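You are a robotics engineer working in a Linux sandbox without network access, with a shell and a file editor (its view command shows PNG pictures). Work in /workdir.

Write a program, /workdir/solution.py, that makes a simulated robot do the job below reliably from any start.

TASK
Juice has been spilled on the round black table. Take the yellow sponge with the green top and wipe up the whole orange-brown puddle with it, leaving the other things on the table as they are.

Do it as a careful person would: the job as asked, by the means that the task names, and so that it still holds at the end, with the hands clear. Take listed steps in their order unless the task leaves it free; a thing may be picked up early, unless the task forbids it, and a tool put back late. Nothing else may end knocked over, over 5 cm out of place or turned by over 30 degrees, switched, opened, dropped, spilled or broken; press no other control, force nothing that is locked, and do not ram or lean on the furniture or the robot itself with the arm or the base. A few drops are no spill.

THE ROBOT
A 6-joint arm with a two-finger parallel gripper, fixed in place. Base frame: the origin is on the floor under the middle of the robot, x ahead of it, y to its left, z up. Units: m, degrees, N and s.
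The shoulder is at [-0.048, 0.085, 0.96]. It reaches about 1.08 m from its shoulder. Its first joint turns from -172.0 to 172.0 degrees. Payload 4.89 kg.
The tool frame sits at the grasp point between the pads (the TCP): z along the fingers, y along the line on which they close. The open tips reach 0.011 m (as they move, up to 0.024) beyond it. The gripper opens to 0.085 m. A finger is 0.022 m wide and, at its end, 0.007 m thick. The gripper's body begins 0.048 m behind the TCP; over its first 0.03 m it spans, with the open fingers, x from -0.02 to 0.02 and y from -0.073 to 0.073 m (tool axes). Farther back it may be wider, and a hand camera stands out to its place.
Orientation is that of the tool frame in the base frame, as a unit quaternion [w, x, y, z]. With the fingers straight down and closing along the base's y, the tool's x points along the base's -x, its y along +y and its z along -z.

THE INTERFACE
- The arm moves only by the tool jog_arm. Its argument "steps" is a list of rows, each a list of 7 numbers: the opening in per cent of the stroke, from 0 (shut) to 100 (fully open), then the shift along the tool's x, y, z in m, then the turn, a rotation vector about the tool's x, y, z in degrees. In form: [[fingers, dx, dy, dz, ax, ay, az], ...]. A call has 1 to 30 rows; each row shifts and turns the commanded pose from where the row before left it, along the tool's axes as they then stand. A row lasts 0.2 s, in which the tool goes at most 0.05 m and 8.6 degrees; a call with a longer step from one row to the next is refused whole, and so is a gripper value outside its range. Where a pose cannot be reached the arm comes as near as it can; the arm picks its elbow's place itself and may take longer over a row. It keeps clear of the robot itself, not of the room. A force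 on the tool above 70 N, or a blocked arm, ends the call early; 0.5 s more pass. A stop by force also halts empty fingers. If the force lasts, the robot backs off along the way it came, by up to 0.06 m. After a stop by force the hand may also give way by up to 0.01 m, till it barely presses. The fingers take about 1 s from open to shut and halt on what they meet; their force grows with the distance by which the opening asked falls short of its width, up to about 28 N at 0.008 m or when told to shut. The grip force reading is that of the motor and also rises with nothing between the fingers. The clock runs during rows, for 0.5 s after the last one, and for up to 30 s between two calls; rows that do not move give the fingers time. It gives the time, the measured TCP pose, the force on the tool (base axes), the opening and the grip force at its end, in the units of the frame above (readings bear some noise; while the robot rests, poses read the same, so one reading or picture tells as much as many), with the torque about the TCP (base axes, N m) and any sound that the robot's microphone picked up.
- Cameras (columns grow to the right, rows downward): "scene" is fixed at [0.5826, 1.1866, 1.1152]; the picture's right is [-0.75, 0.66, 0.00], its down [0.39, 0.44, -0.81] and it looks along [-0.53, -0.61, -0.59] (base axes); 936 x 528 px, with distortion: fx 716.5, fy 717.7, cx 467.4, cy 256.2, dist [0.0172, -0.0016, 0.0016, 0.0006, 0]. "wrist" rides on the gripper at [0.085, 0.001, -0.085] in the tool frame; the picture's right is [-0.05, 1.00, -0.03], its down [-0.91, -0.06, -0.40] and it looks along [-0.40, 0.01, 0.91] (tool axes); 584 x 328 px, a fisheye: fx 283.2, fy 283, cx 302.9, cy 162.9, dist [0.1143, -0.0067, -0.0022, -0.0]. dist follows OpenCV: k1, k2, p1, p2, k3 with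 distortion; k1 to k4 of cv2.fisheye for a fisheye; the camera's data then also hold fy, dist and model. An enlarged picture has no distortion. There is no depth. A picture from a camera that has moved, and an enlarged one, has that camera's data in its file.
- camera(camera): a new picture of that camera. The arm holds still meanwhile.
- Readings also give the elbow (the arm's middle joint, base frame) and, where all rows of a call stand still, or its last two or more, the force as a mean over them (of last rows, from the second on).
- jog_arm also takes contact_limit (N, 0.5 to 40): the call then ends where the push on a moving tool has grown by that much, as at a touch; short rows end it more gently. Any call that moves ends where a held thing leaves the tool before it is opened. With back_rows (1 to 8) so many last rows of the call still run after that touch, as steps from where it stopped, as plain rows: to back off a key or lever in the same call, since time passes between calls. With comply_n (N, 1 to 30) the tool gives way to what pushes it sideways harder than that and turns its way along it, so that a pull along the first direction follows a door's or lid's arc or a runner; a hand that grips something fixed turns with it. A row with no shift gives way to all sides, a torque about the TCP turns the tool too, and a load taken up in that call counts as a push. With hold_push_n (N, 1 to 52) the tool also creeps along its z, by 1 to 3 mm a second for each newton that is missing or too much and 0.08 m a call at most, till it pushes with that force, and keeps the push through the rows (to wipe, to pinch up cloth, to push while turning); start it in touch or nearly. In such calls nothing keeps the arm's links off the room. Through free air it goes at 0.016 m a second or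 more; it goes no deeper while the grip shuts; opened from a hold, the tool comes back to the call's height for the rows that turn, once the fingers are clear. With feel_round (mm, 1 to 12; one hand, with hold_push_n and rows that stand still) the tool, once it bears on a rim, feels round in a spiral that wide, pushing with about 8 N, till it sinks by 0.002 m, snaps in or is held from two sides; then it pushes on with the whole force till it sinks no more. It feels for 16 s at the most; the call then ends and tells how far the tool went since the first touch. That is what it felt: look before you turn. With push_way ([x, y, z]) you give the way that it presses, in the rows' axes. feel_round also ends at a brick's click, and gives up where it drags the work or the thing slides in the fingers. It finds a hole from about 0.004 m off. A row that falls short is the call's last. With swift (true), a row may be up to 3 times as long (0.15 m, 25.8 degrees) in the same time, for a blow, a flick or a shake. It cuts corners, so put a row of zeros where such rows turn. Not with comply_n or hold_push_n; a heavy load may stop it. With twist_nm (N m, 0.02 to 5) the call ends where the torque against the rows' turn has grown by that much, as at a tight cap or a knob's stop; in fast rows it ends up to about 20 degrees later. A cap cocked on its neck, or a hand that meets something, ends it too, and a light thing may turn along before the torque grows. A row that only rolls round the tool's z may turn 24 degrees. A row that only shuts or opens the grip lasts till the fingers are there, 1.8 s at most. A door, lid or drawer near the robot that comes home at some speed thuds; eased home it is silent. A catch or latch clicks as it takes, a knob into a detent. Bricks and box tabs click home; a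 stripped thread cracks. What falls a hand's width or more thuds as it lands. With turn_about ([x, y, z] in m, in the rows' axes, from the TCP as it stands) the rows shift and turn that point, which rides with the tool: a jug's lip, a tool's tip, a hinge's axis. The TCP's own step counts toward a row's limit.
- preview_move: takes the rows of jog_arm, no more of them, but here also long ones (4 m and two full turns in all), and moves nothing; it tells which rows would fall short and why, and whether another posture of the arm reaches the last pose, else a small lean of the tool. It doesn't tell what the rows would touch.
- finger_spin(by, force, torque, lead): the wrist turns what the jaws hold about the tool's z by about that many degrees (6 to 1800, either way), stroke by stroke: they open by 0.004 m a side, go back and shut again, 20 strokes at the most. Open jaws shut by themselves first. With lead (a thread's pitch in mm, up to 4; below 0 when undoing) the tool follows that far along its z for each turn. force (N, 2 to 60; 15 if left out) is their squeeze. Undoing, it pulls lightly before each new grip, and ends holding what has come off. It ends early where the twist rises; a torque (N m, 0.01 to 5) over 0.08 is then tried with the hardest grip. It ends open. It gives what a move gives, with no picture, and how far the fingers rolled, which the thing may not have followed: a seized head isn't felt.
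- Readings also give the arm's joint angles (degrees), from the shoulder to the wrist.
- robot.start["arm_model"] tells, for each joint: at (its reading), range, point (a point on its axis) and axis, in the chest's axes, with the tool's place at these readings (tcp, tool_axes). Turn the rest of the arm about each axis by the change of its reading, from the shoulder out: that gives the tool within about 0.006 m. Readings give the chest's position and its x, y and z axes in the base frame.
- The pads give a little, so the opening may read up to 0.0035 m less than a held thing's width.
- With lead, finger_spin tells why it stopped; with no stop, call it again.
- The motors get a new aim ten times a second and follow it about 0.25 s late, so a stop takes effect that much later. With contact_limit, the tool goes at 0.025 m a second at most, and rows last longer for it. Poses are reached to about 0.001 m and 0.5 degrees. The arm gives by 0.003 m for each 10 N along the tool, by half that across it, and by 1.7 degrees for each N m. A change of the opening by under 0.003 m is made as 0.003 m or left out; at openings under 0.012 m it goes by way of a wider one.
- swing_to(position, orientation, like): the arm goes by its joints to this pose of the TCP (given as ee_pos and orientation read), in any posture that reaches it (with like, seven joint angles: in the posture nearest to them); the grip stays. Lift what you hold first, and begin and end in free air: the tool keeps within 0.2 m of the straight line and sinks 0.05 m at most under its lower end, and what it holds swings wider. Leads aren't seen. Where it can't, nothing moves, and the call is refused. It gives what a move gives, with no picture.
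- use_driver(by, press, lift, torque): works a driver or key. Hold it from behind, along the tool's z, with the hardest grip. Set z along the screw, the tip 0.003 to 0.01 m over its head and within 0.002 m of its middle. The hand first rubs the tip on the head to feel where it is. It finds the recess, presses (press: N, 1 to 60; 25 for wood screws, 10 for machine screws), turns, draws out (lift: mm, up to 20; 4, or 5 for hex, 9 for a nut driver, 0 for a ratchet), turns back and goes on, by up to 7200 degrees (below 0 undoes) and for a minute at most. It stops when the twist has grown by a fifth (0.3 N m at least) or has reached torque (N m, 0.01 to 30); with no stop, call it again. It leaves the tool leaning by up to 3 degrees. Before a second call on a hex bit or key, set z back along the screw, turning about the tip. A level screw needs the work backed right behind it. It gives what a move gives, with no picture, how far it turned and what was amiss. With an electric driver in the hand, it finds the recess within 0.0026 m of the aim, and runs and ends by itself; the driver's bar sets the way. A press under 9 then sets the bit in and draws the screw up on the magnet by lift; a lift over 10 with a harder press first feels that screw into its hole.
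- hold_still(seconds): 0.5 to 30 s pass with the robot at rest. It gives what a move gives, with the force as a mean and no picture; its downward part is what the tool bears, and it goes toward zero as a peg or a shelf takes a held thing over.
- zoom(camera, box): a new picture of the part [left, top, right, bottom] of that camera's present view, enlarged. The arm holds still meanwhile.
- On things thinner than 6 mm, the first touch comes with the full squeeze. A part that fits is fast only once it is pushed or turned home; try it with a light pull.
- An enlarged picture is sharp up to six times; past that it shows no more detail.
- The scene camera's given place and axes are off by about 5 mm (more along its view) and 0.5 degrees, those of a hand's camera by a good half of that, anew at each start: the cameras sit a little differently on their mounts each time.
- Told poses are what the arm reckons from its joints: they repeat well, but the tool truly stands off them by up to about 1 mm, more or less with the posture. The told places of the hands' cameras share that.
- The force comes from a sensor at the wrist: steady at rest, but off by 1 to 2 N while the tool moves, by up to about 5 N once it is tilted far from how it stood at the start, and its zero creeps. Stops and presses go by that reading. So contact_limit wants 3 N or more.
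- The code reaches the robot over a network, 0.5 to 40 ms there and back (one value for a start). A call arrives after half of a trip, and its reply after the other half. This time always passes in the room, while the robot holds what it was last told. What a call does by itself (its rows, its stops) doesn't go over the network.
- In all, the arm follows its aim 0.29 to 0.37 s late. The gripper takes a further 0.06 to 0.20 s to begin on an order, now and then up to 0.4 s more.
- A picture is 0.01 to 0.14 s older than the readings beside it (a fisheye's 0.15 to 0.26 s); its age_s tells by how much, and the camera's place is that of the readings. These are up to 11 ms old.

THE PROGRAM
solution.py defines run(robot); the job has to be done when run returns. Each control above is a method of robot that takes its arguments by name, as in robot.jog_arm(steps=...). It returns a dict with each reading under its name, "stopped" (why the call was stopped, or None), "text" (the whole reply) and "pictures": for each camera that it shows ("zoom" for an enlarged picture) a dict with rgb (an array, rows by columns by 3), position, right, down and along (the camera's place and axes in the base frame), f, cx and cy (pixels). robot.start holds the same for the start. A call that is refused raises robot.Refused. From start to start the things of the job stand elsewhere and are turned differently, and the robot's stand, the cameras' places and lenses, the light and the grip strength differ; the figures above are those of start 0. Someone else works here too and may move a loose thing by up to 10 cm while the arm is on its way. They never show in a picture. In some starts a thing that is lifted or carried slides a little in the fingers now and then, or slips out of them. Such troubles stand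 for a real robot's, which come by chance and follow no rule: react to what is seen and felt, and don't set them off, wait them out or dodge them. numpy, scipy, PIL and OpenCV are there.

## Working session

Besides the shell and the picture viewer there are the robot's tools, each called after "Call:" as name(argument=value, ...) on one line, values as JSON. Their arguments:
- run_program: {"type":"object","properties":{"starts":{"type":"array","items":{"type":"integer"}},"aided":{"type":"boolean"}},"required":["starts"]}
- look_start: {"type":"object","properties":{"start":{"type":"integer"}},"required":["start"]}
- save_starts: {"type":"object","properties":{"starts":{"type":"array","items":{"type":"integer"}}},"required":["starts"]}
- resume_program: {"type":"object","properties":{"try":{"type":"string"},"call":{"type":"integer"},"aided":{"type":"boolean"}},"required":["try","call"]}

Start 0 reads:
time: 0.0
ee_pos: [0.2762, 0.4914, 0.8227]
orientation: [-0.002, 0.001, 1.0, 0.0]
wrist_force: [0.0, 0.0, 0.0]
wrist_torque: [0.0, 0.0, 0.0]
gripper_width: 0.0853
grasp_force: 0.1
joint angles: [51.7, 21.6, 0.0, 116.1, 137.6, 89.9, 51.9]
elbow: [0.151, 0.127, 1.355]
chest position: [-0.0002, -0.0001, 0.9598]
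chest axes: [[1.0, 0.0, 0.0], [0.0, 1.0, 0.0], [0.0, 0.0, 1.0]]
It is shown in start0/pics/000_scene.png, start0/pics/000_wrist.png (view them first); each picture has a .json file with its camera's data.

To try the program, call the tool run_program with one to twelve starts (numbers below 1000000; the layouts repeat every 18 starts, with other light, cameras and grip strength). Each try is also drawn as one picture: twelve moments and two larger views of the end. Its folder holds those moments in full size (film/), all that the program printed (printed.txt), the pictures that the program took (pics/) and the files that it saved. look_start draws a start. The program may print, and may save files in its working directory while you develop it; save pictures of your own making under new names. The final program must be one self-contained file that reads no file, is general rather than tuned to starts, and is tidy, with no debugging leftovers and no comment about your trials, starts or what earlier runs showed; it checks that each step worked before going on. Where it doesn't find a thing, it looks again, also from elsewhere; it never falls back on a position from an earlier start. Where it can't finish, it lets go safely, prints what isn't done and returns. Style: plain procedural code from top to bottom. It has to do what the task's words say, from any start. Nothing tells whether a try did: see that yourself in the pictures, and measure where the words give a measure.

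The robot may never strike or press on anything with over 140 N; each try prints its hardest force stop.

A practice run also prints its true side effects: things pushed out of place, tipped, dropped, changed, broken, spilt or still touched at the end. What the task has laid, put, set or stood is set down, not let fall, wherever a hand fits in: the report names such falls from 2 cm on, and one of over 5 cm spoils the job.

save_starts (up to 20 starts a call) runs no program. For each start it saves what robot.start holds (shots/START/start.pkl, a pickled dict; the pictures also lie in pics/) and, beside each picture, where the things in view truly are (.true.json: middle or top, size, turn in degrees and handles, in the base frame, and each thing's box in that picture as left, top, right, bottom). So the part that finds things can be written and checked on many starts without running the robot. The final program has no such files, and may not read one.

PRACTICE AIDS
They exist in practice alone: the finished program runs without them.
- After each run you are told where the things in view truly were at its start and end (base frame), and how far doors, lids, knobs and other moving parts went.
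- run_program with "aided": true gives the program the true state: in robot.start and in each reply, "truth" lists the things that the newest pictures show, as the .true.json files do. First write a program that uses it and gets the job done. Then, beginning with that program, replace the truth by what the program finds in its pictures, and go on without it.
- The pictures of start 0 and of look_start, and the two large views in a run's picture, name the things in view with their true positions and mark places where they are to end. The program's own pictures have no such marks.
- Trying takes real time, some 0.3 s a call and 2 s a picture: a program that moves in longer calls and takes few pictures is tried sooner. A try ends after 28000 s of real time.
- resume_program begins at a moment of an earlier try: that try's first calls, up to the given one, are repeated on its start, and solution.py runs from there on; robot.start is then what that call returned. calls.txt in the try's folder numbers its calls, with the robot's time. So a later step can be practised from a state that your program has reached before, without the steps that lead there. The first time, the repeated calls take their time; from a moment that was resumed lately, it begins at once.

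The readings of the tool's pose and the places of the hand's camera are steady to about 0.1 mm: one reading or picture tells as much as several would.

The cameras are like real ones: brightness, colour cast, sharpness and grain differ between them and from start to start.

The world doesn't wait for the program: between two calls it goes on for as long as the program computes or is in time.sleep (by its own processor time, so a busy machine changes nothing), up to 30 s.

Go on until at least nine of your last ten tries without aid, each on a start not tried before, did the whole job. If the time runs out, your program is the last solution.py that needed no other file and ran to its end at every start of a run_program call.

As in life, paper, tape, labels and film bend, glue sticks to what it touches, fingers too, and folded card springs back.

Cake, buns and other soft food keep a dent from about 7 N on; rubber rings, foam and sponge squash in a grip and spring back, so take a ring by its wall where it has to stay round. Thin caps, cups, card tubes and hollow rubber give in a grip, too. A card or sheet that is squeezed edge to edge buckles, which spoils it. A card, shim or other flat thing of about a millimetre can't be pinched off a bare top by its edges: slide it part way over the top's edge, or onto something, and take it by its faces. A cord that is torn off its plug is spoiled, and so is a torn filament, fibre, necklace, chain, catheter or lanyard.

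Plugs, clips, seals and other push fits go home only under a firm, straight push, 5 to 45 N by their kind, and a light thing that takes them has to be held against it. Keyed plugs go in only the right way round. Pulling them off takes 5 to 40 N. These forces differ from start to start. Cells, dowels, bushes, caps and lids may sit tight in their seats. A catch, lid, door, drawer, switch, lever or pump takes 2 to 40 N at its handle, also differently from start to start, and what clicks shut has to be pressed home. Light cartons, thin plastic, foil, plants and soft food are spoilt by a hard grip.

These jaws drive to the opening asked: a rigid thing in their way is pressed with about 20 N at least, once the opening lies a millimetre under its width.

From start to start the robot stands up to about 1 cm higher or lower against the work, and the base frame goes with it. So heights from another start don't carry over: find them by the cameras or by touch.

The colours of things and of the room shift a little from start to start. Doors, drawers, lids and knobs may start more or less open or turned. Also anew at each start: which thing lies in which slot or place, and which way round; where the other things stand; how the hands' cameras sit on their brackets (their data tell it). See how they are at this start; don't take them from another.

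```bash
cd /workdir; ls -laR . | head -50; cat start0/pics/*.json; nproc; python3 -c "import cv2, numpy, scipy; print(cv2.__version__, numpy.__version__, scipy.__version__)"
```

```text
.:
total 16
drwxr-xr-x  4 agent agent 4096 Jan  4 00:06 .
drwxr-xr-x 22 root  root  4096 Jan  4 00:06 ..
drwxr-xr-x  2 agent agent 4096 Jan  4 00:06 pics
drwxr-xr-x  3 agent agent 4096 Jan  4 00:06 start0

./pics:
total 8
drwxr-xr-x 2 agent agent 4096 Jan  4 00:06 .
drwxr-xr-x 4 agent agent 4096 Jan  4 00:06 ..

./start0:
total 12
drwxr-xr-x 3 agent agent 4096 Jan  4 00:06 .
drwxr-xr-x 4 agent agent 4096 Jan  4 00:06 ..
drwxr-xr-x 2 agent agent 4096 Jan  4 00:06 pics

./start0/pics:
total 976
drwxr-xr-x 2 agent agent   4096 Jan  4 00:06 .
drwxr-xr-x 3 agent agent   4096 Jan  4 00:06 ..
-rw-r--r-- 1 agent agent    275 Jan  1  1970 000_scene.json
-rw-r--r-- 1 agent agent 711334 Jan  1  1970 000_scene.png
-rw-r--r-- 1 agent agent    273 Jan  1  1970 000_wrist.json
-rw-r--r-- 1 agent agent 267976 Jan  1  1970 000_wrist.png
{"position": [0.5826, 1.1866, 1.1152], "right": [-0.7514, 0.6599, 0.0], "down": [0.3872, 0.4409, -0.8097], "along": [-0.5343, -0.6084, -0.5868], "f": 716.5, "cx": 467.4, "cy": 256.2, "fy": 717.7, "dist": [0.0172, -0.0016, 0.0016, 0.0006, 0], "model": "radial", "age_s": 0.04}{"position": [0.1905, 0.4926, 0.9079], "right": [0.0485, 0.9983, 0.0323], "down": [0.9147, -0.0573, 0.4002], "along": [0.4013, 0.0101, -0.9159], "f": 283.2, "cx": 302.9, "cy": 162.9, "fy": 283.0, "dist": [0.1143, -0.0067, -0.0022, -0.0], "model": "fisheye", "age_s": 0.226}2
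4.12.0 2.3.5 1.16.1
```

View /workdir/start0/pics/000_scene.png

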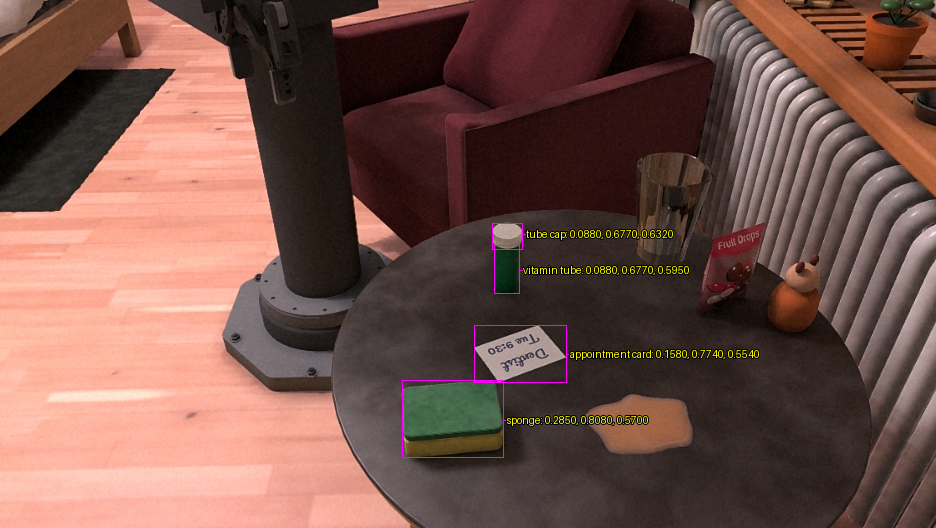

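View /workdir/start0/pics/000_wrist.png

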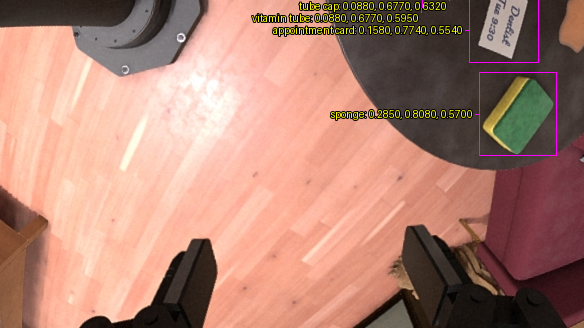

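Call:
save_starts(starts=[0,1,2,3,4,5,6,7,8,9,10,11,12,13,14,15,16,17])

```text
shots/0: start.pkl, pics/000_scene.true.json, pics/000_wrist.true.json
shots/1: start.pkl, pics/000_scene.true.json, pics/000_wrist.true.json
shots/2: start.pkl, pics/000_scene.true.json, pics/000_wrist.true.json
shots/3: start.pkl, pics/000_scene.true.json, pics/000_wrist.true.json
shots/4: start.pkl, pics/000_scene.true.json, pics/000_wrist.true.json
shots/5: start.pkl, pics/000_scene.true.json, pics/000_wrist.true.json
shots/6: start.pkl, pics/000_scene.true.json, pics/000_wrist.true.json
shots/7: start.pkl, pics/000_scene.true.json, pics/000_wrist.true.json
shots/8: start.pkl, pics/000_scene.true.json, pics/000_wrist.true.json
shots/9: start.pkl, pics/000_scene.true.json, pics/000_wrist.true.json
shots/10: start.pkl, pics/000_scene.true.json, pics/000_wrist.true.json
shots/11: start.pkl, pics/000_scene.true.json, pics/000_wrist.true.json
shots/12: start.pkl, pics/000_scene.true.json, pics/000_wrist.true.json
shots/13: start.pkl, pics/000_scene.true.json, pics/000_wrist.true.json
shots/14: start.pkl, pics/000_scene.true.json, pics/000_wrist.true.json
shots/15: start.pkl, pics/000_scene.true.json, pics/000_wrist.true.json
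shots/16: start.pkl, pics/000_scene.true.json, pics/000_wrist.true.json
shots/17: start.pkl, pics/000_scene.true.json, pics/000_wrist.true.json
```

```bash
cd /workdir; ls shots/0 shots/0/pics; cat shots/0/pics/000_scene.true.json; echo; python3 -c "
import pickle,numpy as np
s=pickle.load(open('shots/0/start.pkl','rb'))
for k,v in s.items():
    if k!='pictures': print(k,':',v)
for k,v in s['pictures'].items(): print(k,{a:(b if a!='rgb' else b.shape) for a,b in v.items()})
import json
for i in range(18):
    s=pickle.load(open(f'shots/{i}/start.pkl','rb'))
    p=s['pictures']['scene']
    print(i,s['ee_pos'],s['orientation'],s.get('joint angles'),p['position'],p['along'],p['f'],p['rgb'].shape)
    t=json.load(open(f'shots/{i}/pics/000_scene.true.json'))
    print('   ',t)
"
python3 -c "
from PIL import Image
for k in range(3):
    im=Image.new('RGB',(936*2,528*3))
    for j in range(6):
        im.paste(Image.open(f'/workdir/shots/{k*6+j}/pics/000_scene.png'),((j%2)*936,(j//2)*528))
    im.save(f'/workdir/pics/m{k}.png')
"
```

```text
shots/0:
pics
start.pkl

shots/0/pics:
000_scene.json
000_scene.png
000_scene.true.json
000_wrist.json
000_wrist.png
000_wrist.true.json
{"time_s": 0.0, "things": [{"name": "sponge", "centre": [0.285, 0.808, 0.57], "corners": [[0.339, 0.807, 0.557], [0.265, 0.858, 0.557], [0.231, 0.809, 0.571], [0.305, 0.758, 0.583]], "top_z": 0.586, "box": [402, 380, 503, 457]}, {"name": "tube cap", "centre": [0.088, 0.677, 0.632], "size": [0.035, 0.035, 0.014], "yaw": -20.0, "tilt": 0, "foot_top_z": [0.625, 0.639], "box": [492, 223, 522, 249]}, {"name": "vitamin tube", "centre": [0.088, 0.677, 0.595], "size": [0.029, 0.029, 0.082], "yaw": -20.0, "tilt": 0, "foot_top_z": [0.554, 0.636], "box": [494, 245, 519, 293]}, {"name": "appointment card", "centre":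 [0.158, 0.774, 0.554], "size": [0.085, 0.06, 0.001], "yaw": -15.0, "tilt": 0, "foot_top_z": [0.554, 0.555], "box": [474, 325, 566, 382]}]}
stopped : None
text : time: 0.0
ee_pos: [0.2762, 0.4914, 0.8227]
orientation: [-0.002, 0.001, 1.0, 0.0]
wrist_force: [0.0, 0.0, 0.0]
wrist_torque: [0.0, 0.0, 0.0]
gripper_width: 0.0853
grasp_force: 0.1
joint angles: [51.7, 21.6, 0.0, 116.1, 137.6, 89.9, 51.9]
elbow: [0.151, 0.127, 1.355]
chest position: [-0.0002, -0.0001, 0.9598]
chest axes: [[1.0, 0.0, 0.0], [0.0, 1.0, 0.0], [0.0, 0.0, 1.0]]
time : 0.0
ee_pos : [0.2762, 0.4914, 0.8227]
orientation : [-0.002, 0.001, 1.0, 0.0]
wrist_force : [0.0, 0.0, 0.0]
wrist_torque : [0.0, 0.0, 0.0]
gripper_width : 0.0853
grasp_force : 0.1
joint angles : [51.7, 21.6, 0.0, 116.1, 137.6, 89.9, 51.9]
elbow : [0.151, 0.127, 1.355]
chest position : [-0.0002, -0.0001, 0.9598]
chest axes : [[1.0, 0.0, 0.0], [0.0, 1.0, 0.0], [0.0, 0.0, 1.0]]
arm_model : {'at': [51.75, 21.62, 0.0, 116.11, 137.62, 89.88, 51.86], 'range': [[-170.0, 170.0], [-95.0, 112.0], [0.0, 0.0], [2.0, 164.0], [-66.0, 273.0], [-170.0, 170.0], [-175.0, 175.0]], 'point': [[0.06, 0.0, 0.0], [-0.0484, 0.0854, 0.0], [-0.0484, 0.0854, 0.0], [0.1515, 0.1273, 0.3951], [0.3147, 0.3344, 0.105], [0.215, 0.413, 0.105], [0.2766, 0.4915, 0.0048]], 'axis': [[0.0, 0.0, 1.0], [-0.7853, 0.6192, 0.0], [0.0, 0.0, 0.0], [-0.7853, 0.6192, 0.0], [0.7853, -0.6192, 0.0], [-0.6192, -0.7853, 0.002], [-0.0028, -0.0003, -1.0]], 'slides': [False, False, False, False, False, False, False], 'tcp': [0.2762, 0.4915, -0.1372], 'tool_axes': [[-1.0, 0.0021, 0.0028], [0.0021, 1.0, -0.0003], [-0.0028, -0.0003, -1.0]]}
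scene {'position': array([0.5826, 1.1866, 1.1152]), 'right': array([-0.7514,  0.6599,  0.    ]), 'down': array([ 0.3872,  0.4409, -0.8097]), 'along': array([-0.5343, -0.6084, -0.5868]), 'f': 716.5, 'cx': 467.4, 'cy': 256.2, 'fy': 717.7, 'dist': array([ 0.0172, -0.0016,  0.0016,  0.0006,  0.    ]), 'model': 'radial', 'age_s': 0.04, 'rgb': (528, 936, 3)}
wrist {'position': array([0.1905, 0.4926, 0.9079]), 'right': array([0.0485, 0.9983, 0.0323]), 'down': array([ 0.9147, -0.0573,  0.4002]), 'along': array([ 0.4013,  0.0101, -0.9159]), 'f': 283.2, 'cx': 302.9, 'cy': 162.9, 'fy': 283.0, 'dist': array([ 0.1143, -0.0067, -0.0022, -0.    ]), 'model': 'fisheye', 'age_s': 0.226, 'rgb': (328, 584, 3)}
0 [0.2762, 0.4914, 0.8227] [-0.002, 0.001, 1.0, 0.0] [51.7, 21.6, 0.0, 116.1, 137.6, 89.9, 51.9] [0.5826 1.1866 1.1152] [-0.5343 -0.6084 -0.5868] 716.5 (528, 936, 3)
    {'time_s': 0.0, 'things': [{'name': 'sponge', 'centre': [0.285, 0.808, 0.57], 'corners': [[0.339, 0.807, 0.557], [0.265, 0.858, 0.557], [0.231, 0.809, 0.571], [0.305, 0.758, 0.583]], 'top_z': 0.586, 'box': [402, 380, 503, 457]}, {'name': 'tube cap', 'centre': [0.088, 0.677, 0.632], 'size': [0.035, 0.035, 0.014], 'yaw': -20.0, 'tilt': 0, 'foot_top_z': [0.625, 0.639], 'box': [492, 223, 522, 249]}, {'name': 'vitamin tube', 'centre': [0.088, 0.677, 0.595], 'size': [0.029, 0.029, 0.082], 'yaw': -20.0, 'tilt': 0, 'foot_top_z': [0.554, 0.636], 'box': [494, 245, 519, 293]}, {'name': 'appointment card', 'centre': [0.158, 0.774, 0.554], 'size': [0.085, 0.06, 0.001], 'yaw': -15.0, 'tilt': 0, 'foot_top_z': [0.554, 0.555], 'box': [474, 325, 566, 382]}]}
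1 [0.2869, 0.3569, 0.7887] [-0.001, -0.001, 1.0, 0.0] [39.0, 14.6, 0.0, 135.7, 150.3, 89.9, 38.9] [-0.4307  0.8799  1.0954] [ 0.817  -0.2223 -0.532 ] 702.4 (528, 936, 3)
    {'time_s': 0.0, 'things': [{'name': 'sponge', 'centre': [0.214, 0.943, 0.566], 'corners': [[0.257, 0.975, 0.553], [0.201, 0.995, 0.553], [0.171, 0.91, 0.579], [0.228, 0.891, 0.553]], 'top_z': 0.581, 'box': [209, 348, 309, 409]}, {'name': 'tube cap', 'centre': [0.037, 0.645, 0.628], 'size': [0.035, 0.035, 0.014], 'yaw': -20.0, 'tilt': 0, 'foot_top_z': [0.621, 0.635], 'box': [554, 374, 592, 409]}, {'name': 'vitamin tube', 'centre': [0.037, 0.645, 0.59], 'size': [0.029, 0.029, 0.082], 'yaw': -20.0, 'tilt': 0, 'foot_top_z': [0.549, 0.631], 'box': [552, 402, 586, 459]}]}
2 [-0.0247, 0.4921, 0.8453] [0.0, 0.001, 1.0, 0.0] [84.2, 15.0, 0.0, 121.3, 136.2, 90.0, 84.3] [0.7631 0.8402 1.2161] [-0.6744 -0.2443 -0.6968] 545.2 (528, 936, 3)
    {'time_s': 0.0, 'things': [{'name': 'sponge', 'centre': [0.414, 0.752, 0.56], 'corners': [[0.436, 0.801, 0.547], [0.36, 0.754, 0.561], [0.391, 0.703, 0.547], [0.468, 0.75, 0.547]], 'top_z': 0.576, 'box': [455, 388, 519, 472]}, {'name': 'drinking glass', 'centre': [0.019, 0.682, 0.607], 'size': [0.086, 0.085, 0.125], 'yaw': -41.0, 'tilt': 0, 'foot_top_z': [0.544, 0.669], 'box': [493, 165, 548, 248]}, {'name': 'tube cap', 'centre': [0.208, 0.564, 0.622], 'size': [0.035, 0.035, 0.014], 'yaw': -31.0, 'tilt': 0, 'foot_top_z': [0.615, 0.629], 'box': [401, 247, 424, 268]}, {'name': 'vitamin tube', 'centre': [0.208, 0.564, 0.585], 'size': [0.029, 0.029, 0.082], 'yaw': -31.0, 'tilt': 0, 'foot_top_z': [0.544, 0.626], 'box': [404, 265, 424, 297]}, {'name': 'sweet bag', 'centre': [0.078, 0.791, 0.599], 'size': [0.075, 0.03, 0.11], 'yaw': -26.0, 'tilt': 0, 'foot_top_z': [0.544, 0.654],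 'box': [553, 213, 591, 283]}]}
3 [-0.0416, 0.5391, 0.8171] [0.0, 0.001, 1.0, 0.0] [86.6, 23.5, 0.0, 114.4, 137.9, 90.0, 86.7] [0.6983 0.4464 1.2566] [-0.6191  0.3385 -0.7087] 738.2 (528, 936, 3)
    {'time_s': 0.0, 'things': [{'name': 'sponge', 'centre': [0.381, 0.855, 0.564], 'corners': [[0.398, 0.906, 0.551], [0.327, 0.85, 0.551], [0.365, 0.803, 0.551], [0.435, 0.859, 0.577]], 'top_z': 0.579, 'box': [613, 375, 715, 461]}, {'name': 'tube cap', 'centre': [0.158, 0.626, 0.626], 'size': [0.035, 0.035, 0.014], 'yaw': -25.0, 'tilt': 0, 'foot_top_z': [0.619, 0.633], 'box': [369, 304, 402, 334]}, {'name': 'drinking glass', 'centre': [-0.04, 0.727, 0.61], 'size': [0.086, 0.085, 0.125], 'yaw': -35.0, 'tilt': 0, 'foot_top_z': [0.548, 0.673], 'box': [358, 147, 427, 253]}, {'name': 'vitamin tube', 'centre': [0.158, 0.626, 0.589], 'size': [0.029, 0.029, 0.082], 'yaw': -25.0, 'tilt': 0, 'foot_top_z': [0.548, 0.63], 'box': [373, 328, 403, 371]}, {'name': 'sweet bag', 'centre': [0.009, 0.842, 0.603], 'size': [0.075, 0.03, 0.11], 'yaw': -20.0, 'tilt': 0, 'foot_top_z': [0.548, 0.658], 'box': [476, 155, 500, 249]}, {'name': 'appointment card', 'centre': [0.237, 0.716, 0.548], 'size': [0.085, 0.06, 0.001], 'yaw': -20.0, 'tilt': 0, 'foot_top_z': [0.548, 0.548], 'box': [459, 350, 520, 413]}, {'name': 'felt fox', 'centre': [-0.018, 0.913, 0.589], 'size': [0.055, 0.05, 0.082], 'yaw': -15.0, 'tilt': 0, 'foot_top_z': [0.548, 0.63], 'box': [502, 150, 537, 216]}]}
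4 [0.1431, 0.4583, 0.7808] [0.0, 0.0, 1.0, 0.0] [63.0, 20.0, 0.0, 129.2, 149.2, 90.0, 63.0] [0.6764 1.0594 1.2871] [-0.4614 -0.4166 -0.7833] 602.1 (528, 936, 3)
    {'time_s': 0.0, 'things': [{'name': 'sponge', 'centre': [0.474, 0.852, 0.572], 'corners': [[0.499, 0.899, 0.573], [0.44, 0.894, 0.559], [0.448, 0.804, 0.559], [0.507, 0.81, 0.559]], 'top_z': 0.588, 'box': [405, 411, 496, 502]}, {'name': 'tube cap', 'centre': [0.228, 0.637, 0.634], 'size': [0.035, 0.035, 0.014], 'yaw': -32.0, 'tilt': 0, 'foot_top_z': [0.627, 0.641], 'box': [444, 213, 468, 237]}, {'name': 'vitamin tube', 'centre': [0.228, 0.637, 0.597], 'size': [0.029, 0.029, 0.082], 'yaw': -32.0, 'tilt': 0, 'foot_top_z': [0.556, 0.638], 'box': [447, 233, 466, 266]}, {'name': 'drinking glass', 'centre': [0.043, 0.76, 0.619], 'size': [0.086, 0.085, 0.125], 'yaw': -42.0, 'tilt': 0, 'foot_top_z': [0.556, 0.681], 'box': [569, 156, 633, 248]}, {'name': 'appointment card', 'centre': [0.318, 0.717, 0.556], 'size': [0.085, 0.06, 0.001], 'yaw': -27.0, 'tilt': 0, 'foot_top_z': [0.556, 0.557], 'box': [422, 298, 491, 347]}, {'name': 'sweet bag', 'centre': [0.105, 0.868, 0.611], 'size': [0.075, 0.03, 0.11], 'yaw': -27.0, 'tilt': 0, 'foot_top_z': [0.556, 0.666], 'box': [602, 236, 664, 298]}]}
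5 [-0.2364, 0.4286, 0.8418] [0.0, 0.0, 1.0, 0.001] [109.8, 17.8, 0.0, 118.0, 135.8, 90.1, 109.8] [0.3768 1.0454 1.3945] [-0.3178 -0.4615 -0.8283] 481.8 (528, 936, 3)
    {'time_s': 0.0, 'things': [{'name': 'sponge', 'centre': [0.29, 0.854, 0.569], 'corners': [[0.326, 0.894, 0.555], [0.267, 0.903, 0.569], [0.254, 0.814, 0.581], [0.313, 0.805, 0.555]], 'top_z': 0.584, 'box': [442, 412, 500, 486]}, {'name': 'drinking glass', 'centre': [-0.1, 0.722, 0.615], 'size': [0.086, 0.085, 0.125], 'yaw': -30.0, 'tilt': 0, 'foot_top_z': [0.552, 0.678], 'box': [579, 229, 632, 297]}, {'name': 'flower pot', 'centre': [-0.504, 0.782, 0.795], 'size': [0.076, 0.076, 0.145], 'yaw': -40.0, 'tilt': 0, 'foot_top_z': [0.722, 0.867], 'box': [777, 90, 844, 169]}]}
6 [-0.0418, 0.4975, 0.8111] [0.0, -0.001, 1.0, 0.0] [86.3, 20.0, 0.0, 121.4, 141.4, 90.0, 86.2] [0.7391 1.0265 1.1929] [-0.5793 -0.4682 -0.6672] 589.3 (528, 936, 3)
    {'time_s': 0.0, 'things': [{'name': 'sponge', 'centre': [0.464, 0.774, 0.568], 'corners': [[0.478, 0.826, 0.555], [0.421, 0.807, 0.555], [0.45, 0.722, 0.569], [0.506, 0.741, 0.555]], 'top_z': 0.584, 'box': [402, 401, 495, 484]}, {'name': 'drinking glass', 'centre': [0.046, 0.708, 0.615], 'size': [0.086, 0.085, 0.125], 'yaw': -42.0, 'tilt': 0, 'foot_top_z': [0.552, 0.678], 'box': [562, 168, 624, 259]}, {'name': 'tube cap', 'centre': [0.232, 0.587, 0.63], 'size': [0.035, 0.035, 0.014], 'yaw': -32.0, 'tilt': 0, 'foot_top_z': [0.623, 0.637], 'box': [441, 226, 465, 248]}, {'name': 'vitamin tube', 'centre': [0.232, 0.587, 0.593], 'size': [0.029, 0.029, 0.082], 'yaw': -32.0, 'tilt': 0, 'foot_top_z': [0.552, 0.634], 'box': [443, 245, 463, 281]}, {'name': 'sweet bag', 'centre': [0.106, 0.817, 0.607], 'size': [0.075, 0.03, 0.11], 'yaw': -27.0, 'tilt': 0, 'foot_top_z': [0.552, 0.662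], 'box': [603, 234, 660, 304]}]}
7 [0.192, 0.4217, 0.7807] [0.0, 0.0, 1.0, 0.0] [55.0, 17.7, 0.0, 133.0, 150.8, 90.0, 55.0] [0.9044 0.7    1.1126] [-0.817  -0.0153 -0.5764] 709.4 (528, 936, 3)
    {'time_s': 0.0, 'things': [{'name': 'sponge', 'centre': [0.384, 0.88, 0.571], 'corners': [[0.404, 0.93, 0.572], [0.33, 0.88, 0.583], [0.363, 0.831, 0.558], [0.438, 0.881, 0.558]], 'top_z': 0.586, 'box': [602, 356, 712, 454]}, {'name': 'tube cap', 'centre': [0.168, 0.64, 0.633], 'size': [0.035, 0.035, 0.014], 'yaw': -23.0, 'tilt': 0, 'foot_top_z': [0.626, 0.64], 'box': [419, 225, 448, 250]}, {'name': 'vitamin tube', 'centre': [0.168, 0.64, 0.595], 'size': [0.029, 0.029, 0.082], 'yaw': -23.0, 'tilt': 0, 'foot_top_z': [0.554, 0.636], 'box': [421, 247, 447, 295]}, {'name': 'appointment card', 'centre': [0.244, 0.733, 0.555], 'size': [0.085, 0.06, 0.001], 'yaw': -18.0, 'tilt': 0, 'foot_top_z': [0.554, 0.555], 'box': [473, 301, 542, 354]}, {'name': 'drinking glass', 'centre': [-0.034, 0.734, 0.617], 'size': [0.086, 0.085, 0.125], 'yaw': -33.0, 'tilt': 0, 'foot_top_z': [0.554, 0.68], 'box': [475, 120, 539, 220]}]}
8 [-0.0319, 0.6134, 0.7766] [0.0, 0.001, 1.0, 0.0] [86.1, 34.8, 0.0, 103.1, 137.8, 90.0, 86.1] [0.6985 0.5526 1.2639] [-0.6203  0.1681 -0.7662] 716.5 (528, 936, 3)
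    {'time_s': 0.0, 'things': [{'name': 'sponge', 'centre': [0.371, 0.762, 0.574], 'corners': [[0.408, 0.801, 0.561], [0.321, 0.782, 0.561], [0.333, 0.723, 0.561], [0.421, 0.742, 0.587]], 'top_z': 0.589, 'box': [525, 372, 622, 477]}, {'name': 'drinking glass', 'centre': [-0.034, 0.69, 0.62], 'size': [0.086, 0.085, 0.125], 'yaw': -38.0, 'tilt': 0, 'foot_top_z': [0.557, 0.683], 'box': [383, 100, 455, 209]}, {'name': 'tube cap', 'centre': [0.16, 0.581, 0.636], 'size': [0.035, 0.035, 0.014], 'yaw': -28.0, 'tilt': 0, 'foot_top_z': [0.629, 0.643], 'box': [350, 258, 382, 288]}, {'name': 'sweet bag', 'centre': [0.02, 0.802, 0.612], 'size': [0.075, 0.03, 0.11], 'yaw': -23.0, 'tilt': 0, 'foot_top_z': [0.557, 0.667], 'box': [500, 125, 523, 220]}, {'name': 'vitamin tube', 'centre': [0.16, 0.581, 0.598], 'size': [0.029, 0.029, 0.082], 'yaw': -28.0, 'tilt': 0, 'foot_top_z': [0.557, 0.639], 'box': [355, 283, 384, 323]}, {'name': 'felt fox', 'centre': [-0.004, 0.874, 0.598], 'size': [0.055, 0.05, 0.082], 'yaw': -18.0, 'tilt': 0, 'foot_top_z': [0.557, 0.639], 'box': [536, 126, 572, 194]}, {'name': 'appointment card', 'centre': [0.244, 0.668, 0.558], 'size': [0.085, 0.06, 0.001], 'yaw': -23.0, 'tilt': 0, 'foot_top_z': [0.557, 0.558], 'box': [426, 322, 486, 388]}, {'name': 'round table', 'centre': [0.182, 0.72, 0.282], 'size': [0.582, 0.582, 0.55], 'yaw': -18.0, 'tilt': 0, 'foot_top_z': [0.007, 0.557], 'box': [246, 151, 726, 547]}]}
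9 [0.0246, 0.519, 0.8142] [0.0, 0.0, 1.0, 0.0] [79.0, 20.9, 0.0, 119.3, 140.2, 90.0, 79.0] [0.3551 1.1315 1.2538] [-0.2833 -0.5809 -0.7631] 654.0 (528, 936, 3)
    {'time_s': 0.0, 'things': [{'name': 'sponge', 'centre': [0.288, 0.802, 0.558], 'corners': [[0.31, 0.851, 0.545], [0.234, 0.804, 0.559], [0.265, 0.753, 0.545], [0.342, 0.8, 0.545]], 'top_z': 0.574, 'box': [358, 395, 452, 497]}, {'name': 'tube cap', 'centre': [0.09, 0.673, 0.62], 'size': [0.035, 0.035, 0.014], 'yaw': -21.0, 'tilt': 0, 'foot_top_z': [0.613, 0.627], 'box': [496, 259, 525, 287]}, {'name': 'vitamin tube', 'centre': [0.09, 0.673, 0.583], 'size': [0.029, 0.029, 0.082], 'yaw': -21.0, 'tilt': 0, 'foot_top_z': [0.542, 0.624], 'box': [498, 283, 521, 318]}, {'name': 'drinking glass', 'centre': [-0.115, 0.758, 0.604], 'size': [0.086, 0.085, 0.125], 'yaw': -31.0, 'tilt': 0, 'foot_top_z': [0.542, 0.667], 'box': [648, 214, 732, 320]}, {'name': 'appointment card', 'centre': [0.163, 0.769, 0.542], 'size': [0.085, 0.06, 0.001], 'yaw': -16.0, 'tilt': 0, 'foot_top_z': [0.542, 0.543], 'box': [455, 360, 531, 413]}, {'name': 'sweet bag', 'centre': [-0.075, 0.876, 0.597], 'size': [0.075, 0.03, 0.11], 'yaw': -16.0, 'tilt': 0, 'foot_top_z': [0.542, 0.652], 'box': [675, 325, 761, 386]}]}
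10 [0.2788, 0.3995, 0.8617] [0.001, -0.001, 1.0, 0.0] [44.2, 7.9, 0.0, 127.1, 135.1, 90.0, 44.1] [0.5597 0.2263 1.2704] [-0.3991  0.5932 -0.6991] 695.5 (528, 936, 3)
    {'time_s': 0.0, 'things': [{'name': 'sponge', 'centre': [0.406, 0.751, 0.562], 'corners': [[0.451, 0.782, 0.549], [0.395, 0.804, 0.549], [0.362, 0.721, 0.562], [0.417, 0.699, 0.549]], 'top_z': 0.577, 'box': [573, 337, 664, 418]}, {'name': 'tube cap', 'centre': [0.199, 0.596, 0.624], 'size': [0.035, 0.035, 0.014], 'yaw': -30.0, 'tilt': 0, 'foot_top_z': [0.617, 0.631], 'box': [389, 339, 420, 370]}, {'name': 'vitamin tube', 'centre': [0.199, 0.596, 0.586], 'size': [0.029, 0.029, 0.082], 'yaw': -30.0, 'tilt': 0, 'foot_top_z': [0.545, 0.627], 'box': [394, 363, 421, 403]}, {'name': 'appointment card', 'centre': [0.285, 0.679, 0.546], 'size': [0.085, 0.06, 0.001], 'yaw': -25.0, 'tilt': 0, 'foot_top_z': [0.545, 0.546], 'box': [467, 346, 543, 414]}]}
11 [0.3399, 0.3719, 0.7549] [0.0, 0.0, 1.0, 0.0] [36.3, 23.9, 0.0, 129.8, 153.7, 90.0, 36.3] [0.7295 0.7255 1.3128] [-0.5702 -0.1288 -0.8114] 702.4 (528, 936, 3)
    {'time_s': 0.0, 'things': [{'name': 'sponge', 'centre': [0.333, 0.821, 0.557], 'corners': [[0.371, 0.859, 0.544], [0.312, 0.87, 0.544], [0.295, 0.782, 0.557], [0.355, 0.771, 0.544]], 'top_z': 0.572, 'box': [564, 342, 659, 425]}, {'name': 'tube cap', 'centre': [0.144, 0.604, 0.619], 'size': [0.035, 0.035, 0.014], 'yaw': -22.0, 'tilt': 0, 'foot_top_z': [0.612, 0.626], 'box': [453, 184, 481, 211]}, {'name': 'vitamin tube', 'centre': [0.144, 0.604, 0.581], 'size': [0.029, 0.029, 0.082], 'yaw': -22.0, 'tilt': 0, 'foot_top_z': [0.54, 0.622], 'box': [456, 207, 478, 242]}, {'name': 'appointment card', 'centre': [0.217, 0.699, 0.541], 'size': [0.085, 0.06, 0.001], 'yaw': -17.0, 'tilt': 0, 'foot_top_z': [0.54, 0.541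], 'box': [490, 258, 559, 324]}]}
12 [0.4811, 0.2646, 0.7634] [0.0, 0.0, 1.0, 0.001] [16.5, 25.3, 0.0, 124.5, 149.9, 90.0, 16.5] [-0.1419  0.709   1.2702] [ 0.6527 -0.1213 -0.7478] 709.4 (528, 936, 3)
    {'time_s': 0.0, 'things': [{'name': 'sponge', 'centre': [0.407, 0.801, 0.569], 'corners': [[0.442, 0.842, 0.57], [0.355, 0.818, 0.556], [0.371, 0.76, 0.57], [0.458, 0.784, 0.582]], 'top_z': 0.585, 'box': [268, 271, 344, 356]}]}
13 [-0.1185, 0.585, 0.8417] [0.0, 0.0, 1.0, 0.0] [94.3, 27.6, 0.0, 102.5, 130.2, 90.0, 94.4] [0.6897 0.229  1.268 ] [-0.5268  0.5308 -0.6639] 709.4 (528, 936, 3)
    {'time_s': 0.0, 'things': [{'name': 'sponge', 'centre': [0.486, 0.761, 0.575], 'corners': [[0.539, 0.77, 0.576], [0.457, 0.806, 0.588], [0.433, 0.751, 0.576], [0.516, 0.715, 0.562]], 'top_z': 0.59, 'box': [596, 366, 688, 455]}, {'name': 'drinking glass', 'centre': [0.051, 0.745, 0.621], 'size': [0.086, 0.085, 0.125], 'yaw': -42.0, 'tilt': 0, 'foot_top_z': [0.559, 0.684], 'box': [355, 171, 416, 270]}, {'name': 'flower pot', 'centre': [-0.332, 0.885, 0.801], 'size': [0.076, 0.076, 0.145], 'yaw': -52.0, 'tilt': 0, 'foot_top_z': [0.729, 0.874], 'box': [265, -3, 319, 50]}, {'name': 'tube cap', 'centre': [0.236, 0.622, 0.637], 'size': [0.035, 0.035, 0.014], 'yaw': -32.0, 'tilt': 0, 'foot_top_z': [0.63, 0.644], 'box': [398, 310, 427, 338]}, {'name': 'sweet bag', 'centre': [0.112, 0.853, 0.614], 'size': [0.075, 0.03, 0.11], 'yaw': -27.0, 'tilt': 0, 'foot_top_z': [0.559, 0.669], 'box': [457, 171, 481, 258]}, {'name': 'vitamin tube', 'centre': [0.236, 0.622, 0.6], 'size': [0.029, 0.029, 0.082], 'yaw': -32.0, 'tilt': 0, 'foot_top_z': [0.559, 0.641], 'box': [401, 334, 425, 374]}, {'name': 'black dish', 'centre': [-0.13, 1.017, 0.739], 'size': [0.072, 0.068, 0.021], 'yaw': -31.0, 'tilt': 0, 'foot_top_z':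 [0.729, 0.75], 'box': [413, 37, 456, 65]}]}
14 [-0.078, 0.4256, 0.8544] [0.0, 0.0, 1.0, 0.0] [90.5, 7.7, 0.0, 128.8, 136.5, 90.0, 90.5] [-0.3789  0.7331  1.3438] [ 0.664  -0.1391 -0.7347] 702.4 (528, 936, 3)
    {'time_s': 0.0, 'things': [{'name': 'sponge', 'centre': [0.287, 0.873, 0.561], 'corners': [[0.336, 0.895, 0.548], [0.248, 0.911, 0.548], [0.237, 0.852, 0.548], [0.325, 0.836, 0.561]], 'top_z': 0.576, 'box': [247, 280, 307, 346]}, {'name': 'tube cap', 'centre': [0.097, 0.651, 0.623], 'size': [0.035, 0.035, 0.014], 'yaw': -18.0, 'tilt': 0, 'foot_top_z': [0.616, 0.63], 'box': [444, 356, 474, 386]}, {'name': 'vitamin tube', 'centre': [0.097, 0.651, 0.585], 'size': [0.029, 0.029, 0.082], 'yaw': -18.0, 'tilt': 0, 'foot_top_z': [0.544, 0.626], 'box': [447, 381, 471, 415]}, {'name': 'drinking glass', 'centre': [-0.112, 0.726, 0.607], 'size': [0.086, 0.085, 0.125], 'yaw': -28.0, 'tilt': 0, 'foot_top_z': [0.544, 0.67], 'box': [377, 493, 468, 529]}]}
15 [0.3256, 0.3791, 0.8383] [0.0, 0.0, 1.0, 0.0] [38.1, 11.7, 0.0, 127.4, 139.0, 90.0, 38.1] [0.7635 0.6151 1.3487] [-0.6816  0.0569 -0.7295] 723.7 (528, 936, 3)
    {'time_s': 0.0, 'things': [{'name': 'sponge', 'centre': [0.243, 0.954, 0.573], 'corners': [[0.295, 0.968, 0.56], [0.21, 0.996, 0.586], [0.191, 0.94, 0.56], [0.276, 0.911, 0.56]], 'top_z': 0.588, 'box': [681, 319, 741, 400]}, {'name': 'tube cap', 'centre': [0.058, 0.668, 0.635], 'size': [0.035, 0.035, 0.014], 'yaw': -20.0, 'tilt': 0, 'foot_top_z': [0.628, 0.642], 'box': [464, 223, 490, 247]}]}
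16 [0.278, 0.4752, 0.7523] [0.0, 0.0, 1.0, 0.0] [50.5, 29.0, 0.0, 120.4, 149.4, 90.0, 50.5] [0.6742 1.088  1.0851] [-0.6531 -0.5013 -0.5676] 716.5 (528, 936, 3)
    {'time_s': 0.0, 'things': [{'name': 'sponge', 'centre': [0.275, 0.778, 0.558], 'corners': [[0.328, 0.788, 0.545], [0.246, 0.824, 0.545], [0.222, 0.769, 0.559], [0.305, 0.733, 0.57]], 'top_z': 0.573, 'box': [408, 369, 520, 462]}, {'name': 'tube cap', 'centre': [0.084, 0.66, 0.62], 'size': [0.035, 0.035, 0.014], 'yaw': -20.0, 'tilt': 0, 'foot_top_z': [0.613, 0.627], 'box': [469, 228, 499, 252]}, {'name': 'vitamin tube', 'centre': [0.084, 0.66, 0.582], 'size': [0.029, 0.029, 0.082], 'yaw': -20.0, 'tilt': 0, 'foot_top_z': [0.541, 0.623], 'box': [472, 249, 496, 299]}, {'name': 'appointment card', 'centre': [0.156, 0.757, 0.542], 'size': [0.085, 0.06, 0.001], 'yaw': -15.0, 'tilt': 0, 'foot_top_z': [0.541, 0.542], 'box': [467, 325, 560, 383]}]}
17 [0.003, 0.5215, 0.7915] [0.0, 0.0, 1.0, 0.001] [81.4, 24.1, 0.0, 119.3, 143.4, 90.0, 81.4] [0.6359 1.0921 1.1427] [-0.5841 -0.4996 -0.6397] 657.6 (528, 936, 3)
    {'time_s': 0.0, 'things': [{'name': 'sponge', 'centre': [0.333, 0.815, 0.574], 'corners': [[0.385, 0.831, 0.561], [0.338, 0.869, 0.561], [0.282, 0.799, 0.574], [0.329, 0.762, 0.561]], 'top_z': 0.589, 'box': [415, 386, 492, 486]}, {'name': 'tube cap', 'centre': [0.116, 0.619, 0.636], 'size': [0.035, 0.035, 0.014], 'yaw': -26.0, 'tilt': 0, 'foot_top_z': [0.629, 0.643], 'box': [435, 209, 463, 233]}, {'name': 'vitamin tube', 'centre': [0.116, 0.619, 0.598], 'size': [0.029, 0.029, 0.082], 'yaw': -26.0, 'tilt': 0, 'foot_top_z': [0.557, 0.639], 'box': [439, 229, 461, 272]}, {'name': 'drinking glass', 'centre': [-0.081, 0.721, 0.62], 'size': [0.086, 0.085, 0.125], 'yaw': -36.0, 'tilt': 0, 'foot_top_z': [0.557, 0.683], 'box':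 [566, 140, 634, 243]}, {'name': 'appointment card', 'centre': [0.196, 0.708, 0.558], 'size': [0.085, 0.06, 0.001], 'yaw': -21.0, 'tilt': 0, 'foot_top_z': [0.557, 0.558], 'box': [420, 301, 502, 353]}, {'name': 'sweet bag', 'centre': [-0.032, 0.835, 0.612], 'size': [0.075, 0.03, 0.11], 'yaw': -21.0, 'tilt': 0, 'foot_top_z': [0.557, 0.667], 'box': [619, 205, 679, 287]}, {'name': 'round table', 'centre': [0.133, 0.758, 0.282], 'size': [0.582, 0.582, 0.55], 'yaw': -16.0, 'tilt': 0, 'foot_top_z': [0.007, 0.557], 'box': [288, 192, 770, 540]}, {'name': 'felt fox', 'centre': [-0.058, 0.906, 0.598], 'size': [0.055, 0.05, 0.082], 'yaw': -16.0, 'tilt': 0, 'foot_top_z': [0.557, 0.639], 'box': [681, 232, 726, 301]}]}
```

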